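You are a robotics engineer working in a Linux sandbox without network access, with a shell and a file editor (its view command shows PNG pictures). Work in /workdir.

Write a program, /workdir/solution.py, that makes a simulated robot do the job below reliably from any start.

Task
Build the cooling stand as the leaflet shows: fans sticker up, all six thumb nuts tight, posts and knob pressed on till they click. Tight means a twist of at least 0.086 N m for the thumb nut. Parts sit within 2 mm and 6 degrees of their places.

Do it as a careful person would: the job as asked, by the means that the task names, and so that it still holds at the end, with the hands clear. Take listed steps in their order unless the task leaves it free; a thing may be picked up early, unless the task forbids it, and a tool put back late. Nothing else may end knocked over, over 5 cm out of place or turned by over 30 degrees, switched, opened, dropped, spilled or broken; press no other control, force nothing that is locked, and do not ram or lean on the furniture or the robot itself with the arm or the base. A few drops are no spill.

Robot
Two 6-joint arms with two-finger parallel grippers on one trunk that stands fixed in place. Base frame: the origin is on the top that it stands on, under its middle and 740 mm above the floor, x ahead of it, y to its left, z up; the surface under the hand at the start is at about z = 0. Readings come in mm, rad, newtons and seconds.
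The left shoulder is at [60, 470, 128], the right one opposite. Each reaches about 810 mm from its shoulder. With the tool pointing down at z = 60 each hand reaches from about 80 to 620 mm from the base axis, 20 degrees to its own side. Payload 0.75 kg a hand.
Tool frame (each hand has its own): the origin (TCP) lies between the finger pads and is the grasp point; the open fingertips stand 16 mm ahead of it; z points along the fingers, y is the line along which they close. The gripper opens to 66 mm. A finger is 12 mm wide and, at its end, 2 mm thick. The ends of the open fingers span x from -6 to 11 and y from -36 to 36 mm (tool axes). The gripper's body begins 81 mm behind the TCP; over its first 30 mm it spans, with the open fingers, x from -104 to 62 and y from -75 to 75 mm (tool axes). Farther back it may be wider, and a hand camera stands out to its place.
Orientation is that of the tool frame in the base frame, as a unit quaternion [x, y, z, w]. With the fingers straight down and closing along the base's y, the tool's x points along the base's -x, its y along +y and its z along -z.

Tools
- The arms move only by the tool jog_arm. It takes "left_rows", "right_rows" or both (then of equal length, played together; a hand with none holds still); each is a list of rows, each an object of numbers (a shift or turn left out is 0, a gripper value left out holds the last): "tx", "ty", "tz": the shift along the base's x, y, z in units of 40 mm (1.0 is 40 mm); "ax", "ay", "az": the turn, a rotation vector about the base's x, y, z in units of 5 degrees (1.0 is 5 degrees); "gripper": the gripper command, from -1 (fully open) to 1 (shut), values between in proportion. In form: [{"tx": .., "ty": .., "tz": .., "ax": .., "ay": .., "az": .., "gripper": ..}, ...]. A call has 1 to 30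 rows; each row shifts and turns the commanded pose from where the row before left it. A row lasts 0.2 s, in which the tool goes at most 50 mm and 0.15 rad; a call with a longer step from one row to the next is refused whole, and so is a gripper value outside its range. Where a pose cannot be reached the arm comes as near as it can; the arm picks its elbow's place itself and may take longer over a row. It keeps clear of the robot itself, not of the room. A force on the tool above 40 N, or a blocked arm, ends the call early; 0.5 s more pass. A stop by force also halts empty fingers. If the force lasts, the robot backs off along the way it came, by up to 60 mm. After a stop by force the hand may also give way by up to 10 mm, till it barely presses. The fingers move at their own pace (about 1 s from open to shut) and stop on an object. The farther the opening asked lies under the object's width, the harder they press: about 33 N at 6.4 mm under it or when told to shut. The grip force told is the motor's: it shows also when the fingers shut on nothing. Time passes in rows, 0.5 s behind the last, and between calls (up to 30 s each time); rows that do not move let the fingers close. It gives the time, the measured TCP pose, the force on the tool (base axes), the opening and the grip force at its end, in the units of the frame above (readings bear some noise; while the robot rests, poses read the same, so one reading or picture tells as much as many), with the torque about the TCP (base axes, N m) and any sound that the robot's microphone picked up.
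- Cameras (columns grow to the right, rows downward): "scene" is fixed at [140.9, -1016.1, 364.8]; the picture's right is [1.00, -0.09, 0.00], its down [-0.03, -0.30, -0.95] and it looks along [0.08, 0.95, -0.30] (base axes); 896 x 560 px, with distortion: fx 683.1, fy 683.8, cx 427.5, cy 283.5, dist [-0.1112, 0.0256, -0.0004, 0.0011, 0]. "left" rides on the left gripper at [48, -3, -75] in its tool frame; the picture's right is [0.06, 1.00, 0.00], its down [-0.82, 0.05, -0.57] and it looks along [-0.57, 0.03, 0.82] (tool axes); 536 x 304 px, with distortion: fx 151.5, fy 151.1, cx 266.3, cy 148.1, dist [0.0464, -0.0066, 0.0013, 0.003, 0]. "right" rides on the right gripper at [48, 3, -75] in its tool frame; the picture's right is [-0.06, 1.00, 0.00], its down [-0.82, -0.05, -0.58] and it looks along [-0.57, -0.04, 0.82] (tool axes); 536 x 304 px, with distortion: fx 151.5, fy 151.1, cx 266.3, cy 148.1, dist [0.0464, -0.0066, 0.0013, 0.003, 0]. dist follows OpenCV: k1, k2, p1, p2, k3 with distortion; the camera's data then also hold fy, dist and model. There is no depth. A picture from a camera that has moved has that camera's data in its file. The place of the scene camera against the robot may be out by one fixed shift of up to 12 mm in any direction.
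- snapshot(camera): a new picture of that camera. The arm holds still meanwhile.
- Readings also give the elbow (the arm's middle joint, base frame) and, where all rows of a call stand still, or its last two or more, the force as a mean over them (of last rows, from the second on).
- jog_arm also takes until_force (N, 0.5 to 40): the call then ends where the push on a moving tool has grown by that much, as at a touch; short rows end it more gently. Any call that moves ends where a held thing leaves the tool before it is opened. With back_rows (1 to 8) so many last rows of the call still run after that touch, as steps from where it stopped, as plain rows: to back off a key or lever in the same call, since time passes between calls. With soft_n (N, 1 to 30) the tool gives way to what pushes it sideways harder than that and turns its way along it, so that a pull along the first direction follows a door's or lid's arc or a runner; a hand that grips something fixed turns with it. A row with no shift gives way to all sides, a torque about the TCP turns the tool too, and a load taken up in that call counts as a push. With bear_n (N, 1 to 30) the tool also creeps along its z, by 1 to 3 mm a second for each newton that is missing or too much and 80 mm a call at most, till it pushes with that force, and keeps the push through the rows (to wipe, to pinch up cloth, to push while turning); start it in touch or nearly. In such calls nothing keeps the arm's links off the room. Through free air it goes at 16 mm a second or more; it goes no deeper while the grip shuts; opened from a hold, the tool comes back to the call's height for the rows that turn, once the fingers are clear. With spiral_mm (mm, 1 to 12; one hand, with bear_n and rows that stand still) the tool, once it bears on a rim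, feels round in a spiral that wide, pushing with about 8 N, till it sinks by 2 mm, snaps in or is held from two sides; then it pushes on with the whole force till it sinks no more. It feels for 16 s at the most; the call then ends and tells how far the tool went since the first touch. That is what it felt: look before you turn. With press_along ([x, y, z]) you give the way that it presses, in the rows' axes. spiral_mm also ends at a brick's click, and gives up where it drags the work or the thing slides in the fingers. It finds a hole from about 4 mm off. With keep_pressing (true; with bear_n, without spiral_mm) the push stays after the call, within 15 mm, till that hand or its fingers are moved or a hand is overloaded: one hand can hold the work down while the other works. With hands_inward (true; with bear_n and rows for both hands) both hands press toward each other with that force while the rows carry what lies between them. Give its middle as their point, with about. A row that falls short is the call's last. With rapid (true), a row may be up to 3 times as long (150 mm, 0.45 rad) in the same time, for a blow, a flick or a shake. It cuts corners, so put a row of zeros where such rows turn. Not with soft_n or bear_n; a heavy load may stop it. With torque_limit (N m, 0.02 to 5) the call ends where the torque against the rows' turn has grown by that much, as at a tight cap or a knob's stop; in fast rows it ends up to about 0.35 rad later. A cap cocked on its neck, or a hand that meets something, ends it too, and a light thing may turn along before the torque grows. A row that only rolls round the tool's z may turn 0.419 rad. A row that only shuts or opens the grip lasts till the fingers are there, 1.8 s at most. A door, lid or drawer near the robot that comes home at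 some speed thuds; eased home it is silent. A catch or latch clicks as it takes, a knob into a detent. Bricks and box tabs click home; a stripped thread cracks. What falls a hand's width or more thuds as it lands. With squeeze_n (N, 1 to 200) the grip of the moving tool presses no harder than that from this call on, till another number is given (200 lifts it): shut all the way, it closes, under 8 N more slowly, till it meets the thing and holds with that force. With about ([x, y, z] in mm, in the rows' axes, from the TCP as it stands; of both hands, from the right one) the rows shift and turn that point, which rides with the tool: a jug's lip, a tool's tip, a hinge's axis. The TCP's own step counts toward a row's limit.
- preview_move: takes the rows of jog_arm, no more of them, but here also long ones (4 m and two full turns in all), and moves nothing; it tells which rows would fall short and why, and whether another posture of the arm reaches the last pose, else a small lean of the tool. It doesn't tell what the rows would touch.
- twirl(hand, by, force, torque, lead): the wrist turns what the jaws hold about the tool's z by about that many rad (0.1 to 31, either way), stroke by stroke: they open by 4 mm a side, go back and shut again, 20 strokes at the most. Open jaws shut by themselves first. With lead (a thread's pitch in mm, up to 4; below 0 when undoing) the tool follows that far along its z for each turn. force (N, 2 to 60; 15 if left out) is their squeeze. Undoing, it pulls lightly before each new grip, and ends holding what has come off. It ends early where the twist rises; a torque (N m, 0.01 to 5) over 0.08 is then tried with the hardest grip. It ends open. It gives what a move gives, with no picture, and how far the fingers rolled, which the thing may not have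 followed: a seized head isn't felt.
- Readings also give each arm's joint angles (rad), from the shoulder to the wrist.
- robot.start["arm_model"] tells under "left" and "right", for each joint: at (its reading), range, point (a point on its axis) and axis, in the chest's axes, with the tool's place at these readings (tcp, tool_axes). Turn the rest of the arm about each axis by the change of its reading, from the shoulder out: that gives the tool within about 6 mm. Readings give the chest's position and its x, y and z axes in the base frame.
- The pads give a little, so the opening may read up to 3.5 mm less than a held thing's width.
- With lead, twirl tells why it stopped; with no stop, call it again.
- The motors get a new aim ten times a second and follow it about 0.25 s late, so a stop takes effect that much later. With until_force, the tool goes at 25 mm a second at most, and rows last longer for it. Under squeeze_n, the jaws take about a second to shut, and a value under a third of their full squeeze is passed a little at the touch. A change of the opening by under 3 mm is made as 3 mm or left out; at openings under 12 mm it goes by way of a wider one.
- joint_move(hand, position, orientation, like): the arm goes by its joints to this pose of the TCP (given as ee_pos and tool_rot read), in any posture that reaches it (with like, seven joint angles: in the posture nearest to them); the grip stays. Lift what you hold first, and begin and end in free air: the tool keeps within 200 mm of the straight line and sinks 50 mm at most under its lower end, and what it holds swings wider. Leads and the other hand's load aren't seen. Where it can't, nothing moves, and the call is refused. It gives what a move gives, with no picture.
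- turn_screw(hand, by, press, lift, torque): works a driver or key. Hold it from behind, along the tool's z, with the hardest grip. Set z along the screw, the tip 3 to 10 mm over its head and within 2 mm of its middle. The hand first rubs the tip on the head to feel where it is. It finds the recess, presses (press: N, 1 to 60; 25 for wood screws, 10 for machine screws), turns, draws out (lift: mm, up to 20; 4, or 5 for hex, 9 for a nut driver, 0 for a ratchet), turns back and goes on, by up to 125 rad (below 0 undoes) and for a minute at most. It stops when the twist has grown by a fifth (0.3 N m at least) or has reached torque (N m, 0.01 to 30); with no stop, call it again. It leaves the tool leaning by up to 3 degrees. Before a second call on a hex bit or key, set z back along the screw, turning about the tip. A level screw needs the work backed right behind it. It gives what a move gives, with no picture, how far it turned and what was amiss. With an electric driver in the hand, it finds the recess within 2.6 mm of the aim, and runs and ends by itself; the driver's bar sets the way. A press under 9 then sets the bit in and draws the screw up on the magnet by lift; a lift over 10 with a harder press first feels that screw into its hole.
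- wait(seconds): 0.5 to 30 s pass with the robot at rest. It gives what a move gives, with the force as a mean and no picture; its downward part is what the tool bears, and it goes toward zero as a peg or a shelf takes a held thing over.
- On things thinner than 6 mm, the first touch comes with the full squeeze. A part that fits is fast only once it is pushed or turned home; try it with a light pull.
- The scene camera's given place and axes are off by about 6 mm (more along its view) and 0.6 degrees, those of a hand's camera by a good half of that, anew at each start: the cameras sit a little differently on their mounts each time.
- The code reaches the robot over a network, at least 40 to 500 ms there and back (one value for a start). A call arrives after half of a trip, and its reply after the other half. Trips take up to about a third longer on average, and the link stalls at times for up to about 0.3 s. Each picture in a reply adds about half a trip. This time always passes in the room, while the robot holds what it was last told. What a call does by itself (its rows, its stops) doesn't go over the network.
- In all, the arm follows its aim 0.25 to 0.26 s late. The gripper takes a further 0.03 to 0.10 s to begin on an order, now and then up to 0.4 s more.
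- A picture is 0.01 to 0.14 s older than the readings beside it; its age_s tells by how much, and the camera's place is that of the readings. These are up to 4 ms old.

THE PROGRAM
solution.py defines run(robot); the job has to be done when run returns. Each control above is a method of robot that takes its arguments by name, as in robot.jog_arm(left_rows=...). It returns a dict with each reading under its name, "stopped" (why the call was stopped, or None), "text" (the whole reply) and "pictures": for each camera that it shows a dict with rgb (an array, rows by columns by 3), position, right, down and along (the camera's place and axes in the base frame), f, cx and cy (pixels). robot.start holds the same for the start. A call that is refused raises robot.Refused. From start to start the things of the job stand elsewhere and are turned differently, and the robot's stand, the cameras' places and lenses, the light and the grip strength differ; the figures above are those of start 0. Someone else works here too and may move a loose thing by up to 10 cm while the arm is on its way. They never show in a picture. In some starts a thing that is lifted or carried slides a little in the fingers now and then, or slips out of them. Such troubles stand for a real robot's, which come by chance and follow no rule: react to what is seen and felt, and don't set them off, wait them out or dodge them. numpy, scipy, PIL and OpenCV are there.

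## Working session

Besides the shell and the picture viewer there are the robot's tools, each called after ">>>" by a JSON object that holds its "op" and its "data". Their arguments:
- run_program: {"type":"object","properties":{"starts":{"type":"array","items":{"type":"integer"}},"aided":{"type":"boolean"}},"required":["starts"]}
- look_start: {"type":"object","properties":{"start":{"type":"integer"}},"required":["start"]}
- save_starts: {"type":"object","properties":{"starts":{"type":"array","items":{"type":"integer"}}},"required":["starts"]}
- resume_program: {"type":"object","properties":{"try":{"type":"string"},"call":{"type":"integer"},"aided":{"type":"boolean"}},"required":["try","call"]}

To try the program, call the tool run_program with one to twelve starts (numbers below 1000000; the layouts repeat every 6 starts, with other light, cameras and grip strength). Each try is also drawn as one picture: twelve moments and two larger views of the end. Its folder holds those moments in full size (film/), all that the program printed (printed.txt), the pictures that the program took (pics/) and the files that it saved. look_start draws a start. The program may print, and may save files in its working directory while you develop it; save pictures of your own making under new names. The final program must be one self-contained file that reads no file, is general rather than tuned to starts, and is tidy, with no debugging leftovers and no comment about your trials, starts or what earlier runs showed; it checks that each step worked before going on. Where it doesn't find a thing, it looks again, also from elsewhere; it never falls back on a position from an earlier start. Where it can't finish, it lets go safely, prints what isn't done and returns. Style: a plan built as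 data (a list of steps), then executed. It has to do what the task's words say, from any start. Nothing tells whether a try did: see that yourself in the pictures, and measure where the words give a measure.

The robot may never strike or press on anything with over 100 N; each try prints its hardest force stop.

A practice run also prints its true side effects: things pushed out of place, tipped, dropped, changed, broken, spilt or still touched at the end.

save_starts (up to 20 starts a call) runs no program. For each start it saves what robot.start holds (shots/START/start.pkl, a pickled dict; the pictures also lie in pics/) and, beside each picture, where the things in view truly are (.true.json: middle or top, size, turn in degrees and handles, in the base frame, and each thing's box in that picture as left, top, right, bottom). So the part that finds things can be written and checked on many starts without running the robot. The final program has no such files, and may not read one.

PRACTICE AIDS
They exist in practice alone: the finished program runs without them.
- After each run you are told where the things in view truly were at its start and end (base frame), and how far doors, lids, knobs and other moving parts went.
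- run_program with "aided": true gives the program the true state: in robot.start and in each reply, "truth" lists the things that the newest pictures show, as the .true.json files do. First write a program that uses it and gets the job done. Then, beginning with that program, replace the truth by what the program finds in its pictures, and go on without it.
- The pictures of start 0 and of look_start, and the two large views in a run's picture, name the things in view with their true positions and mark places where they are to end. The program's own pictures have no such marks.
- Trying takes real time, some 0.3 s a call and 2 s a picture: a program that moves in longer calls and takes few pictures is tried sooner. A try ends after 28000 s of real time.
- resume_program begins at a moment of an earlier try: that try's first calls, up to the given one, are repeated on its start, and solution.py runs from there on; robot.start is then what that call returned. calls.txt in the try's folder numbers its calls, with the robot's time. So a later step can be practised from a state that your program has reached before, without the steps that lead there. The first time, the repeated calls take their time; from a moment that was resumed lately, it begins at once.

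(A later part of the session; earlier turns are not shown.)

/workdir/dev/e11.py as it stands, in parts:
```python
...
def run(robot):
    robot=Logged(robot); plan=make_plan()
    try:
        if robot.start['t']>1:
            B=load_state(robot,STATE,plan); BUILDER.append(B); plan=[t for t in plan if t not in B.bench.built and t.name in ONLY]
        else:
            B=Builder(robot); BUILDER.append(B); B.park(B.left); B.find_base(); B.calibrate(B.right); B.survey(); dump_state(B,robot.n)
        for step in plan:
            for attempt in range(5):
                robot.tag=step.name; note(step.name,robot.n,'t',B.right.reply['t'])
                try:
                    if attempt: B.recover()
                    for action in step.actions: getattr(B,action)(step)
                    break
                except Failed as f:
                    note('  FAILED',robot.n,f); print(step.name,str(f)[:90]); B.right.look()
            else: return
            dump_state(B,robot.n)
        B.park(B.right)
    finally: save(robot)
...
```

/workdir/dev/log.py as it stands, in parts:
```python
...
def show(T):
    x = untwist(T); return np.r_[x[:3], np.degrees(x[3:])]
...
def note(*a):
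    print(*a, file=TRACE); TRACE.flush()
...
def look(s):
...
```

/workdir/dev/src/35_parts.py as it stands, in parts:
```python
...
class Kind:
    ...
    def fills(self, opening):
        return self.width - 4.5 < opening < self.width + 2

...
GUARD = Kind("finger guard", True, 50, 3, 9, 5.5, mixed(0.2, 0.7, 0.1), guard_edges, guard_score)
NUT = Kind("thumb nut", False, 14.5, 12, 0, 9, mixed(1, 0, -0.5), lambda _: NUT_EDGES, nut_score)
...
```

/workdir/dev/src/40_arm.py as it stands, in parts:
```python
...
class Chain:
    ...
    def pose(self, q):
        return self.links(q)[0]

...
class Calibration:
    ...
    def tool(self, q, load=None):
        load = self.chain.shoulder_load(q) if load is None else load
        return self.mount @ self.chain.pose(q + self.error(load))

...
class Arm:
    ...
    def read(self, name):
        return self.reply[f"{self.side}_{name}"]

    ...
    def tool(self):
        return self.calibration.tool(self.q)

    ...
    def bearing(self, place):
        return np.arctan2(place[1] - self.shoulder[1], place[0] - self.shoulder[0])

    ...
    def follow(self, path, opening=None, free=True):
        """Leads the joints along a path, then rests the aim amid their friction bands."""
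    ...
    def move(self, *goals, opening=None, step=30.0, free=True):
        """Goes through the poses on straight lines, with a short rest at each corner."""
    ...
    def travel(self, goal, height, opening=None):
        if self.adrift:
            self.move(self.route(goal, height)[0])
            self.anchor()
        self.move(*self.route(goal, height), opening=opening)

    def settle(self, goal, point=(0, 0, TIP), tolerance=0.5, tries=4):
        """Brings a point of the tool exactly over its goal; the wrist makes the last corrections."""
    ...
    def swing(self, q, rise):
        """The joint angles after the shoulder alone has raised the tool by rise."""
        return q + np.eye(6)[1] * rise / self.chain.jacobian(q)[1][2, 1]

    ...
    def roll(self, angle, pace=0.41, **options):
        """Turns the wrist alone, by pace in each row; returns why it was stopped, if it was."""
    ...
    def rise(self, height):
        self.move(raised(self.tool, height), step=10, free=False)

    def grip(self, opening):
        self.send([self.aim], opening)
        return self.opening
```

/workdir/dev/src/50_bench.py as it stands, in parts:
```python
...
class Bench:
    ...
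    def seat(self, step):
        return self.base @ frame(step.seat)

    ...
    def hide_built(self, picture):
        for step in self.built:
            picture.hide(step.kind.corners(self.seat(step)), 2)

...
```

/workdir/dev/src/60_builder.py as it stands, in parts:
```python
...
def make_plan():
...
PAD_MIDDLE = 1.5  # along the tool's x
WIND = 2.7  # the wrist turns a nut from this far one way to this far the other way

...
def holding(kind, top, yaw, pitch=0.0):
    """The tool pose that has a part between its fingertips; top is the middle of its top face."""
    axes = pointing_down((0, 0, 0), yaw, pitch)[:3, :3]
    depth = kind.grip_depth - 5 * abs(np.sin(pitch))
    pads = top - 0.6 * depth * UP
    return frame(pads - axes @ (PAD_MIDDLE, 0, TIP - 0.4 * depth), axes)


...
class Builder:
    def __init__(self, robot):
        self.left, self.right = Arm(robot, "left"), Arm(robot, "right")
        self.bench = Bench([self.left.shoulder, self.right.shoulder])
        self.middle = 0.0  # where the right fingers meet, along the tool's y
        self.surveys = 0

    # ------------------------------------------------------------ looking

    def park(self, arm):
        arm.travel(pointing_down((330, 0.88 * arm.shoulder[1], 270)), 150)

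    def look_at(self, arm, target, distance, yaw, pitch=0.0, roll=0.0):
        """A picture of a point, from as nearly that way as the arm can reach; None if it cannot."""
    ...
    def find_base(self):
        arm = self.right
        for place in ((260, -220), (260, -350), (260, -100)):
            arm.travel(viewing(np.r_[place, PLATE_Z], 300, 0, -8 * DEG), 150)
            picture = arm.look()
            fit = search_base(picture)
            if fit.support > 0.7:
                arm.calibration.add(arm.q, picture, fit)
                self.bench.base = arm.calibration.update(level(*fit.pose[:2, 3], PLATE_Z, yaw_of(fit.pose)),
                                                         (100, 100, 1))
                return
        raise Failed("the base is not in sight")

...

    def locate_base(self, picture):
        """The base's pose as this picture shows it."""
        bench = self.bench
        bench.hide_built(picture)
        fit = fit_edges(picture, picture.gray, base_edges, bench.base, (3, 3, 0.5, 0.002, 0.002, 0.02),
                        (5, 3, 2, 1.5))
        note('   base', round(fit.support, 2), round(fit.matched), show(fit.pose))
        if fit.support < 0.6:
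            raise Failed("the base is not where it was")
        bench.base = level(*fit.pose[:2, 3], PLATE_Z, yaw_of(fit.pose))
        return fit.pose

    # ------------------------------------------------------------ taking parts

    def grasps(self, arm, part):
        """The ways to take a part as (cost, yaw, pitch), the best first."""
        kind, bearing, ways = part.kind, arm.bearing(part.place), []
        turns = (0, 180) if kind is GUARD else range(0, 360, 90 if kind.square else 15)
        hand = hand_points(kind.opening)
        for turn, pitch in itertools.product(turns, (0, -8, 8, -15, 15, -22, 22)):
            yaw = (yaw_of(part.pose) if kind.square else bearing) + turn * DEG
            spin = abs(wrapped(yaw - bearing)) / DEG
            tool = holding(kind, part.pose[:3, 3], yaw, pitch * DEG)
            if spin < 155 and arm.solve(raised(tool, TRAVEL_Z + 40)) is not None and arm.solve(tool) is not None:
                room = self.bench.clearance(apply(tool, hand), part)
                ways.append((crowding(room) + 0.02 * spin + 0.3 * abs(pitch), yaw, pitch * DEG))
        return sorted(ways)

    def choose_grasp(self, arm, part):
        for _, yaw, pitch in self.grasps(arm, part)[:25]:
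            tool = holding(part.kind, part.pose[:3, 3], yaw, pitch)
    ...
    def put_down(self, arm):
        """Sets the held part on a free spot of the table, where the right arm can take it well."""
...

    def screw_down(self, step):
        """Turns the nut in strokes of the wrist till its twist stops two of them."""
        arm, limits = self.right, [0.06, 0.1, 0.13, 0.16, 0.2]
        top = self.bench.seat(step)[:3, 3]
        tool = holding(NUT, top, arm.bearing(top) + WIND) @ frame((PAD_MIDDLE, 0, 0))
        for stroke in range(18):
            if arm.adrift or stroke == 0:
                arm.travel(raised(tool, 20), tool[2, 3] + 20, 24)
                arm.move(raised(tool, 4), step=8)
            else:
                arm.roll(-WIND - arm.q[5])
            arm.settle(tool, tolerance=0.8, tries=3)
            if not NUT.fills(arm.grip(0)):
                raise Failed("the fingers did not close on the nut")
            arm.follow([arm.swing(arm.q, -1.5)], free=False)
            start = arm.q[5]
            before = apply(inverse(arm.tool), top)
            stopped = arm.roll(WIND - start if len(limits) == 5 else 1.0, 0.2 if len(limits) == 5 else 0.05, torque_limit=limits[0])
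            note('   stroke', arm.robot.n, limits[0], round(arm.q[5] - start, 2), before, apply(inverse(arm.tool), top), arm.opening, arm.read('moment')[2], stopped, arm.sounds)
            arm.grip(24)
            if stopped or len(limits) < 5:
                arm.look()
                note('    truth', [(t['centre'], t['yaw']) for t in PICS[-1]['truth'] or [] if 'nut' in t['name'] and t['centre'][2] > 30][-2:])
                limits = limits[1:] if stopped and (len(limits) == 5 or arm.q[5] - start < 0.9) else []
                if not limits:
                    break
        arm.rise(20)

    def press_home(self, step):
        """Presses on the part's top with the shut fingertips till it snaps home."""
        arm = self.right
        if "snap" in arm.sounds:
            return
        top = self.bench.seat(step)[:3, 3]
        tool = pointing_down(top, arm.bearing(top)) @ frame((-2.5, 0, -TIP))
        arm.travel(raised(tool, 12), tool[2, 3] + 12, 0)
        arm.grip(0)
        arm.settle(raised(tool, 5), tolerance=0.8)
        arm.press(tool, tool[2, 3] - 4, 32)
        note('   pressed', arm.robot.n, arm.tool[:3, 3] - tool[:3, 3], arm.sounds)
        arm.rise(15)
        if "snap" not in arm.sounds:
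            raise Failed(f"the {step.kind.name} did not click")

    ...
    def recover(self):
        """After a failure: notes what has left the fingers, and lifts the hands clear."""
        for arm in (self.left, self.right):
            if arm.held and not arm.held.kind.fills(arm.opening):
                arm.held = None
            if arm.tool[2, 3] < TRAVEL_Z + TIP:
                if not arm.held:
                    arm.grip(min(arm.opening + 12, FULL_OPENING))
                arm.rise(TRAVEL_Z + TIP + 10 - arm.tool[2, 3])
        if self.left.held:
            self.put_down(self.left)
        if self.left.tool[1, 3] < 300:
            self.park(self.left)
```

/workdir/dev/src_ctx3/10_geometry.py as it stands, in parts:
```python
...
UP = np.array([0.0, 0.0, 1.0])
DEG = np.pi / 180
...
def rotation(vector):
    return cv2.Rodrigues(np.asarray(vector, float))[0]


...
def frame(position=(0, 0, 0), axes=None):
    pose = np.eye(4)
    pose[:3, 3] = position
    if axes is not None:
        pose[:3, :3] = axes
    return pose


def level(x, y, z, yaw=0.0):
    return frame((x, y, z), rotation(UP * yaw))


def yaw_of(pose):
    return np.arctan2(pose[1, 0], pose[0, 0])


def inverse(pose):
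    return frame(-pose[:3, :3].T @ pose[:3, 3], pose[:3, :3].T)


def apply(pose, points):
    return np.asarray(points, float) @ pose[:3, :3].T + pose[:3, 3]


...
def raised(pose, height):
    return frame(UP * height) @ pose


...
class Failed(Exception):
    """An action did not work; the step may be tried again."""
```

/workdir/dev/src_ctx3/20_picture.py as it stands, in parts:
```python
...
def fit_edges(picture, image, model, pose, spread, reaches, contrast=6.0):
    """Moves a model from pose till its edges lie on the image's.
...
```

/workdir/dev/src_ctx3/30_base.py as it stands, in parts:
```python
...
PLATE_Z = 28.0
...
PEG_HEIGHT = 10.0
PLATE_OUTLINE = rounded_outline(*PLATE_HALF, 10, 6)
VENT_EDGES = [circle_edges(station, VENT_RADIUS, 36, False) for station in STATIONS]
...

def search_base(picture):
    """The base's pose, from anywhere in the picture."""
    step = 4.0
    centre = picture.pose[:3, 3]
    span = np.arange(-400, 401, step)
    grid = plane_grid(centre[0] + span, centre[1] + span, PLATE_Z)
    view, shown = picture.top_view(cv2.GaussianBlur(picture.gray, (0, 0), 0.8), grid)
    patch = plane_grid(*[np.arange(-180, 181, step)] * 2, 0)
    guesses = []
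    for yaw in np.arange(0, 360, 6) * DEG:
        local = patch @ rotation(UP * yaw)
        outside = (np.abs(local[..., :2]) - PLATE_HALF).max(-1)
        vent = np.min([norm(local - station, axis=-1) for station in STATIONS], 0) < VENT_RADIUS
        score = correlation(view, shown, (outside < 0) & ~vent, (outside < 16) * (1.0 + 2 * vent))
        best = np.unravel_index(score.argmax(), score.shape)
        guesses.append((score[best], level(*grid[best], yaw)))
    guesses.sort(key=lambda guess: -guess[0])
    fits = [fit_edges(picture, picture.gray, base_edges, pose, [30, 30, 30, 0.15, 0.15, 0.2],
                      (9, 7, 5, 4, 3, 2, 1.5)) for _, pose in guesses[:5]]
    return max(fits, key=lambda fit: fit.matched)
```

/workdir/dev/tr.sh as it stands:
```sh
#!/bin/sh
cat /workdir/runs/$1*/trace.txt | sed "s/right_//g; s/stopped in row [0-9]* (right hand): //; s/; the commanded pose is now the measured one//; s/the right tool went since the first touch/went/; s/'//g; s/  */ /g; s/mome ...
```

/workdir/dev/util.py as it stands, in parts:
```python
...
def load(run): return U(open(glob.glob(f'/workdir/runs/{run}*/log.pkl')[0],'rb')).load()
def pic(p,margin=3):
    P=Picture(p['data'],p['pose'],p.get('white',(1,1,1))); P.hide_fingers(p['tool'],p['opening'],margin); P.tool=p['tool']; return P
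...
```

```bash
cd /workdir/dev; ./tr.sh 019_start1 | grep -v "settle\|grip " | sed 's/{}//; s/\[ /[/g' | cut -c1-200
```

```text
thumb nut 1 423 t 833.9
 grasp right thumb nut [371.8 -242.65 12.16] [36.1 0. ]
 grasp right thumb nut [371.39 -243.13 11.99] [36.08 0. ]
 held 442 0.48 11 [0.1 0.02 0. 0. -0. -0. ] [1.36 0.87 7.6 ]
 base 0.95 42 [252.99 -206.62 28.05 -0. -0.01 -87.23]
 tap 448 [0. 0.] [0.21 0.06 -1.01]
 tap 454 [-0.5 0. ] [-0.4 0.04 -4.39]
 short 455 1.0711020661224921
 stroke 464 0.06 5.36 [0.3 -0.42 8.3 ] [-0.33 -0.2 8.06] 13.4 0.1 None 
 stroke 471 0.06 5.36 [-0.47 -0.21 7.99] [-0.01 0.1 7.9 ] 13.9 -0.02 None 
 stroke 476 0.06 5.37 [-0.28 -0.1 8.62] [-0.11 0.45 8.31] 13.4 -0.04 None 
 stroke 483 0.06 5.36 [0.54 -0.06 6.89] [0.48 0.31 6.4 ] 13.9 0.06 None 
 stroke 489 0.06 5.35 [-0.34 -0.19 6.78] [-0.37 0.76 6.46] 13.3 0.02 None 
 stroke 495 0.06 5.37 [-0.6 0.1 7.87] [-0.46 1.32 7.35] 13.9 0.09 None 
 stroke 501 0.06 5.35 [-0.47 0.38 7.74] [-1.01 1.51 7.1 ] 13.3 0.0 None 
 stroke 506 0.06 1.32 [-0.34 0.6 7.32] [-1.63 -1.52 7.32] 13.4 -0.08 the torque grew by the amount asked 
 truth [([246.0, -110.0, 60.0], 82.0)]
 stroke 516 0.1 0.31 [0.23 0.58 6.7 ] [-0.25 0.05 6.71] 13.4 -0.02 the torque grew by the amount asked 
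 truth [([246.0, -110.0, 60.0], 67.0)]
 stroke 526 0.13 0.26 [-0.15 0.53 8.24] [-1.11 0.12 8.4 ] 13.3 -0.06 the torque grew by the amount asked 
 truth [([246.0, -110.0, 60.0], 67.0)]
 stroke 537 0.16 0.84 [-0.08 0.41 7.44] [-4.95 -0.58 7.77] 11.6 0.02 the torque grew by the amount asked 
 truth [([246.0, -110.0, 60.0], 60.0)]
 stroke 547 0.2 0.98 [-0.3 0.23 8.05] [-7.01 -0.72 8.26] 8.0 0.18 None 
 truth [([245.0, -110.0, 60.0], 59.0)]
 base 0.94 62 [251.51 -206.88 27.97 -0.01 -0.02 -86.61]
 check 553 1.0 48 [0.16 -0.29 -0.07 -0.01 0.34 -0. ]
thumb nut 6 553 t 1107.4
 grasp right thumb nut [362.4 -118.88 12.72] [49.26 0. ]
 grasp right thumb nut [362.24 -119.03 11.96] [49.27 0. ]
 held 566 0.71 17 [1.21 -0.08 0. -0. 0. -0. ] [0.78 0.77 7.45]
 base 0.98 49 [251.99 -206.95 28.19 -0.05 -0.07 -86.73]
 tap 572 [0. 0.] [-0.72 -1.46 0.09]
 tap 579 [0. 0.] [0.74 0.99 -3.18]
 short 581 0.2765332760122732
 stroke 590 0.06 5.37 [0.79 -0.35 6.6 ] [2.14 0.61 6.14] 13.9 0.05 None 
 stroke 596 0.06 5.35 [-0.38 -0.87 6.78] [0.43 0.91 6.49] 13.3 0.0 None 
 stroke 602 0.06 5.36 [-0.45 -1.16 7.08] [-0.41 0.7 6.63] 13.4 0.08 None 
 stroke 608 0.06 5.36 [-0.15 -0.86 7.01] [0.52 0.68 6.78] 13.3 0.01 None 
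 stroke 613 0.06 5.38 [-0.75 -1.13 7.27] [0.08 0.83 6.52] 13.3 -0.03 None 
 stroke 619 0.06 5.37 [-0.57 -1.19 7.16] [-0.6 0.95 6.73] 13.4 -0.01 None 
 stroke 625 0.06 5.37 [-0.51 -1.51 7.29] [0.05 1.1 6.75] 13.3 0.0 None 
 stroke 632 0.06 1.66 [-0.42 -1.49 7.39] [-8.95 -1.13 7.43] 10.6 -0.06 the torque grew by the amount asked 
 truth [([297.0, -298.0, 60.0], 82.0), ([245.0, -110.0, 60.0], 59.0)]
 stroke 644 0.1 0.1 [-0.35 -1.24 8.91] [-0.76 -1.34 8.92] 13.4 -0.09 the torque grew by the amount asked 
 truth [([297.0, -298.0, 60.0], 81.0), ([245.0, -110.0, 60.0], 59.0)]
 stroke 654 0.13 0.21 [-0.75 -1.13 6.26] [-1.1 -1.27 6.37] 13.3 -0.07 the torque grew by the amount asked 
 truth [([297.0, -298.0, 60.0], 77.0), ([245.0, -110.0, 60.0], 59.0)]
 stroke 665 0.16 0.98 [-0.5 -1.19 6.08] [-6.66 -1.6 6.38] 11.8 0.32 None 
 truth [([296.0, -298.0, 60.0], 61.0), ([245.0, -110.0, 60.0], 59.0)]
 base 0.93 70 [251.06 -207.45 28.1 -0.05 -0.07 -87.31]
 check 671 0.58 28 [0.04 -0.09 -0.31 0. 0.15 0. ]
post 1 671 t 1359.8
 grasp right post [258.92 -513.57 47.91] [-12.35 0. ]
 grasp right post [258.7 -514.5 48.21] [-12.62 0. ]
 held 684 0.94 48 [-0.47 0.05 0. -0.01 -0.83 -0. ] [2.38 0.9 -5.28]
 base 0.92 35 [250.37 -207.88 27.59 -0.02 -0.05 -87.27]
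 tap 692 [0. 0.] [-0.74 -0.12 -1.01]
 tap 699 [0.25 0. ] [-1.19 -0.96 -6.98]
 short 702 0.15467266878013675
 pressed 716 [-0.77 -0.07 -1. ] snap
 base 0.92 33 [250.45 -207.45 27.98 0. -0. -87.18]
 check 720 0.92 81 [0.24 -0.4 -0.88 -0.56 -0.54 0. ]
knob 1 720 t 1436.0
 grasp right knob [445.4 -114.41 14.54] [177.7 0. ]
 grasp right knob [444.7 -113.83 16.19] [177.79 0. ]
 held 737 0.57 21 [-1.09 0.03 0. 0. 0.01 -0. ] [2.72 0.88 4.53]
 base 0.87 3 [250.67 -207.44 28.01 0. -0. -87.23]
 tap 744 [0. 0.] [-0.59 0.75 0.1 ]
 tap 750 [0.25 -0.25] [-0.14 0.85 -0.15]
 tap 757 [0.25 -0.25] [0.53 0.1 -0.08]
 tap 761 [-0.25 -0.5 ] [-1.31 -1.92 -5.79]
 short 764 -0.30870253470815356
 pressed 773 [-0.23 0.14 1.37] snap
 base 0.97 33 [250.96 -207.73 28.05 0. -0. -87.22]
 check 777 0.71 51 [0.07 -0.34 0.61 -0.56 0.53 0. ]
```

```bash
cd /workdir/dev
python3 - <<'E'
p='src/60_builder.py'; s=open(p).read()
a=s.index('    def screw_down('); b=s.index('    def press_home(')
s=s[:a]+'''    def take_nut(self, step, offset, afresh):
        """Grips the nut on its stud with the wrist wound back, offset along the pads."""
        arm = self.right

        def wound():
            top = self.bench.seat(step)[:3, 3]
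            return holding(NUT, top, arm.bearing(top) + WIND) @ frame((PAD_MIDDLE - offset, 0, 0))

        if afresh or arm.adrift:
            arm.travel(raised(wound(), 22), wound()[2, 3] + 22, NUT.width + 10)
            self.locate_base(arm.look())
            arm.move(raised(wound(), 4), step=8)
        else:
            arm.roll(-WIND - arm.q[5])
        arm.settle(wound(), tolerance=0.8, tries=3)
        if not NUT.fills(arm.grip(0)):
            raise Failed("the fingers did not close on the nut")
        arm.follow([arm.swing(arm.q, -1.5)], free=False)

    def screw_down(self, step):
        """Turns the nut down in long strokes, and once it bears, slowly till it is tight."""
        arm, bears, tight = self.right, False, NUT_TWIST
        for stroke in range(20):
            self.take_nut(step, 2.0 if bears else 0.5, stroke % 4 == 0)
            start, before = arm.q[5], apply(inverse(arm.tool), self.bench.seat(step)[:3, 3])
            if bears:
                stopped = arm.roll(0.6, 0.05, torque_limit=tight)
            else:
                stopped = arm.roll(WIND - arm.q[5], 0.2, torque_limit=0.045)
            note('   stroke', arm.robot.n, bears, round(arm.q[5] - start, 2), before, apply(inverse(arm.tool), self.bench.seat(step)[:3, 3]), arm.opening, stopped, arm.sounds)
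            arm.grip(NUT.width + 10)
            if bears and "torque" in str(stopped):
                arm.rise(20)
                return
            tight = max(tight - 0.015 * bears, 0.1)
            bears = bool(stopped) and not bears
        raise Failed("the nut does not come tight")

'''+s[b:]
s=s.replace('''WIND = 2.7 ''','''NUT_TWIST = 0.13  # N m, well over the least that counts as tight
WIND = 2.7 ''')
a=s.index('    def locate_base('); b=s.index('    # ------------------------------------------------------------ taking parts')
s=s[:a]+'''    def locate_base(self, picture):
        """The base's pose as this picture shows it; where little of it shows, mostly as last seen."""
        bench = self.bench
        bench.hide_built(picture)
        for spread in (3, 0.3):
            fit = fit_edges(picture, picture.gray, base_edges, bench.base,
                            (spread, spread, 0.5, 0.002, 0.002, spread / 150), (5, 3, 2, 1.5))
            if fit.matched > 18:
                break
        note('   base', round(fit.support, 2), round(fit.matched), show(fit.pose))
        if fit.support < 0.55:
            raise Failed("the base is not where it was")
        bench.base = level(*fit.pose[:2, 3], PLATE_Z, yaw_of(fit.pose))
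        return fit.pose

    def find_base_again(self):
        bench, known = self.bench, self.bench.base
        for distance, turn in ((260, 0), (300, 40), (300, -40)):
            picture = self.look_at(self.right, known[:3, 3], distance, yaw_of(known) + np.pi / 2 + turn * DEG)
            if picture is None:
                continue
            fit = search_base(picture, yaw_of(known) + np.arange(-60, 61, 6) * DEG)
            bench.base = level(*fit.pose[:2, 3], PLATE_Z, yaw_of(fit.pose))
            if fit.matched > 45:
                self.locate_base(picture)
                return
            bench.base = known
        raise Failed("the base is not in sight")

'''+s[b:]
s=s.replace("fit = search_base(picture)\n","fit = search_base(picture, EVERY_WAY)\n")
s=s.replace('''        if self.left.tool[1, 3] < 300:
            self.park(self.left)
''','''        if self.left.tool[1, 3] < 300:
            self.park(self.left)
        self.find_base_again()
        if self.right.held is self.fumbled and self.right.held and self.right.held.kind is not GUARD:
            self.put_down(self.right)
        self.fumbled = self.right.held
''')
s=s.replace('''        self.surveys = 0
''','''        self.surveys = 0
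        self.fumbled = None  # the held part, if it has once failed to go on
''')
open(p,'w').write(s)
p='src/30_base.py'; s=open(p).read()
s=s.replace('def search_base(picture):\n    """The base\'s pose, from anywhere in the picture."""','def search_base(picture, yaws):\n    """The base\'s pose, from anywhere in the picture and near one of these yaws."""')
s=s.replace("    for yaw in np.arange(0, 360, 6) * DEG:\n        local = patch @ rotation(UP * yaw)\n        outside = (np.abs(local[..., :2])","    for yaw in yaws:\n        local = patch @ rotation(UP * yaw)\n        outside = (np.abs(local[..., :2])")
s=s.replace("PLATE_OUTLINE = ","EVERY_WAY = np.arange(0, 360, 6) * DEG\nPLATE_OUTLINE = ",1)
open(p,'w').write(s)
E
sed -i 's/for attempt in range(5)/for attempt in range(6)/; s/print(step.name,str(f)\[:90\])/print(step.name,str(f)[:60])/' e11.py
./mk.sh log.py e11.py; python3 - <<'E'
from util import *
import time
D=load('019_start1'); pl=make_plan()
for p in [p for p in D['pics'] if p['by'] in('check','hover')][::2]:
    P=pic(p); t=time.process_time(); f=search_base(P,yaw_of(p['base'])+np.arange(-60,61,6)*DEG); print(p['n'],p['by'],round(P.pose[2,3]),show(inverse(p['base'])@f.pose),round(f.support,2),round(f.matched),round(time.process_time()-t,1))
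E
```

```text
428 hover 187 [-14.44   0.15   3.07  -4.02   0.64   0.17] 0.49 57 0.4
553 check 203 [ -6.26   3.61  21.27  -2.76 -11.38   2.4 ] 0.48 58 0.4
559 hover 130 [-169.54    0.42   -0.62  -11.81   -3.46   -0.02] 0.31 27 0.4
674 hover 188 [ -6.65  21.31 -13.63  -8.36  -5.93  -5.67] 0.69 24 0.4
720 check 213 [-241.78  -45.91    4.59    0.18   -0.45   -3.15] 0.13 12 0.5
726 hover 135 [  6.89 -72.2    2.61   1.13  -4.03 -10.91] 0.73 23 0.5
```

```bash
cd /workdir; ls dev dev/src runs; wc -l dev/src/*
```

```text
dev:
a1.py
a10.pkl
a10.py
a11.py
a12.py
a13.py
a14.py
a15.py
a16.py
a17.py
a18.py
a19.py
a2.pkl
a2.py
a20.py
a21.py
a22.py
a23.py
a24.py
a25.py
a26.py
a27.py
a28.py
a29.py
a3.py
a30.py
a31.py
a32.py
a33.py
a34.py
a35.py
a36.py
a37.py
a38.py
a39.py
a4.py
a40.py
a5.py
a6.py
a7.py
a8.py
a9.py
cal0.pkl
cal1.pkl
cal4.pkl
e1.py
e10.py
e11.py
e2.py
e3.py
e4.py
e5.py
e6.py
e7.py
e8.py
e9.py
kin0.py
lib0.py
log.py
mk.sh
rig0.py
short.txt
src
src_ctx3
tr.sh
util.py
vc.py
vw.py

dev/src:
10_geometry.py
20_picture.py
30_base.py
35_parts.py
40_arm.py
50_bench.py
60_builder.py

runs:
002_start0
003_start0
004_start0
005_start0
005_start1
005_start4
006_start2
006_start3
007_start3
008_start20
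008_start21
008_start22
008_start23
008_start24
008_start25
009_start20
010_start0
010_start1
011_start1
012_start1
013_start0
013_start1
014_start2
014_start3
014_start4
014_start5
015_start1
016_start0
016_start8
017_start0
017_start2
017_start3
018_start1
019_start1
   83 dev/src/10_geometry.py
  169 dev/src/20_picture.py
   51 dev/src/30_base.py
  261 dev/src/35_parts.py
  359 dev/src/40_arm.py
   74 dev/src/50_bench.py
  443 dev/src/60_builder.py
 1440 total
```

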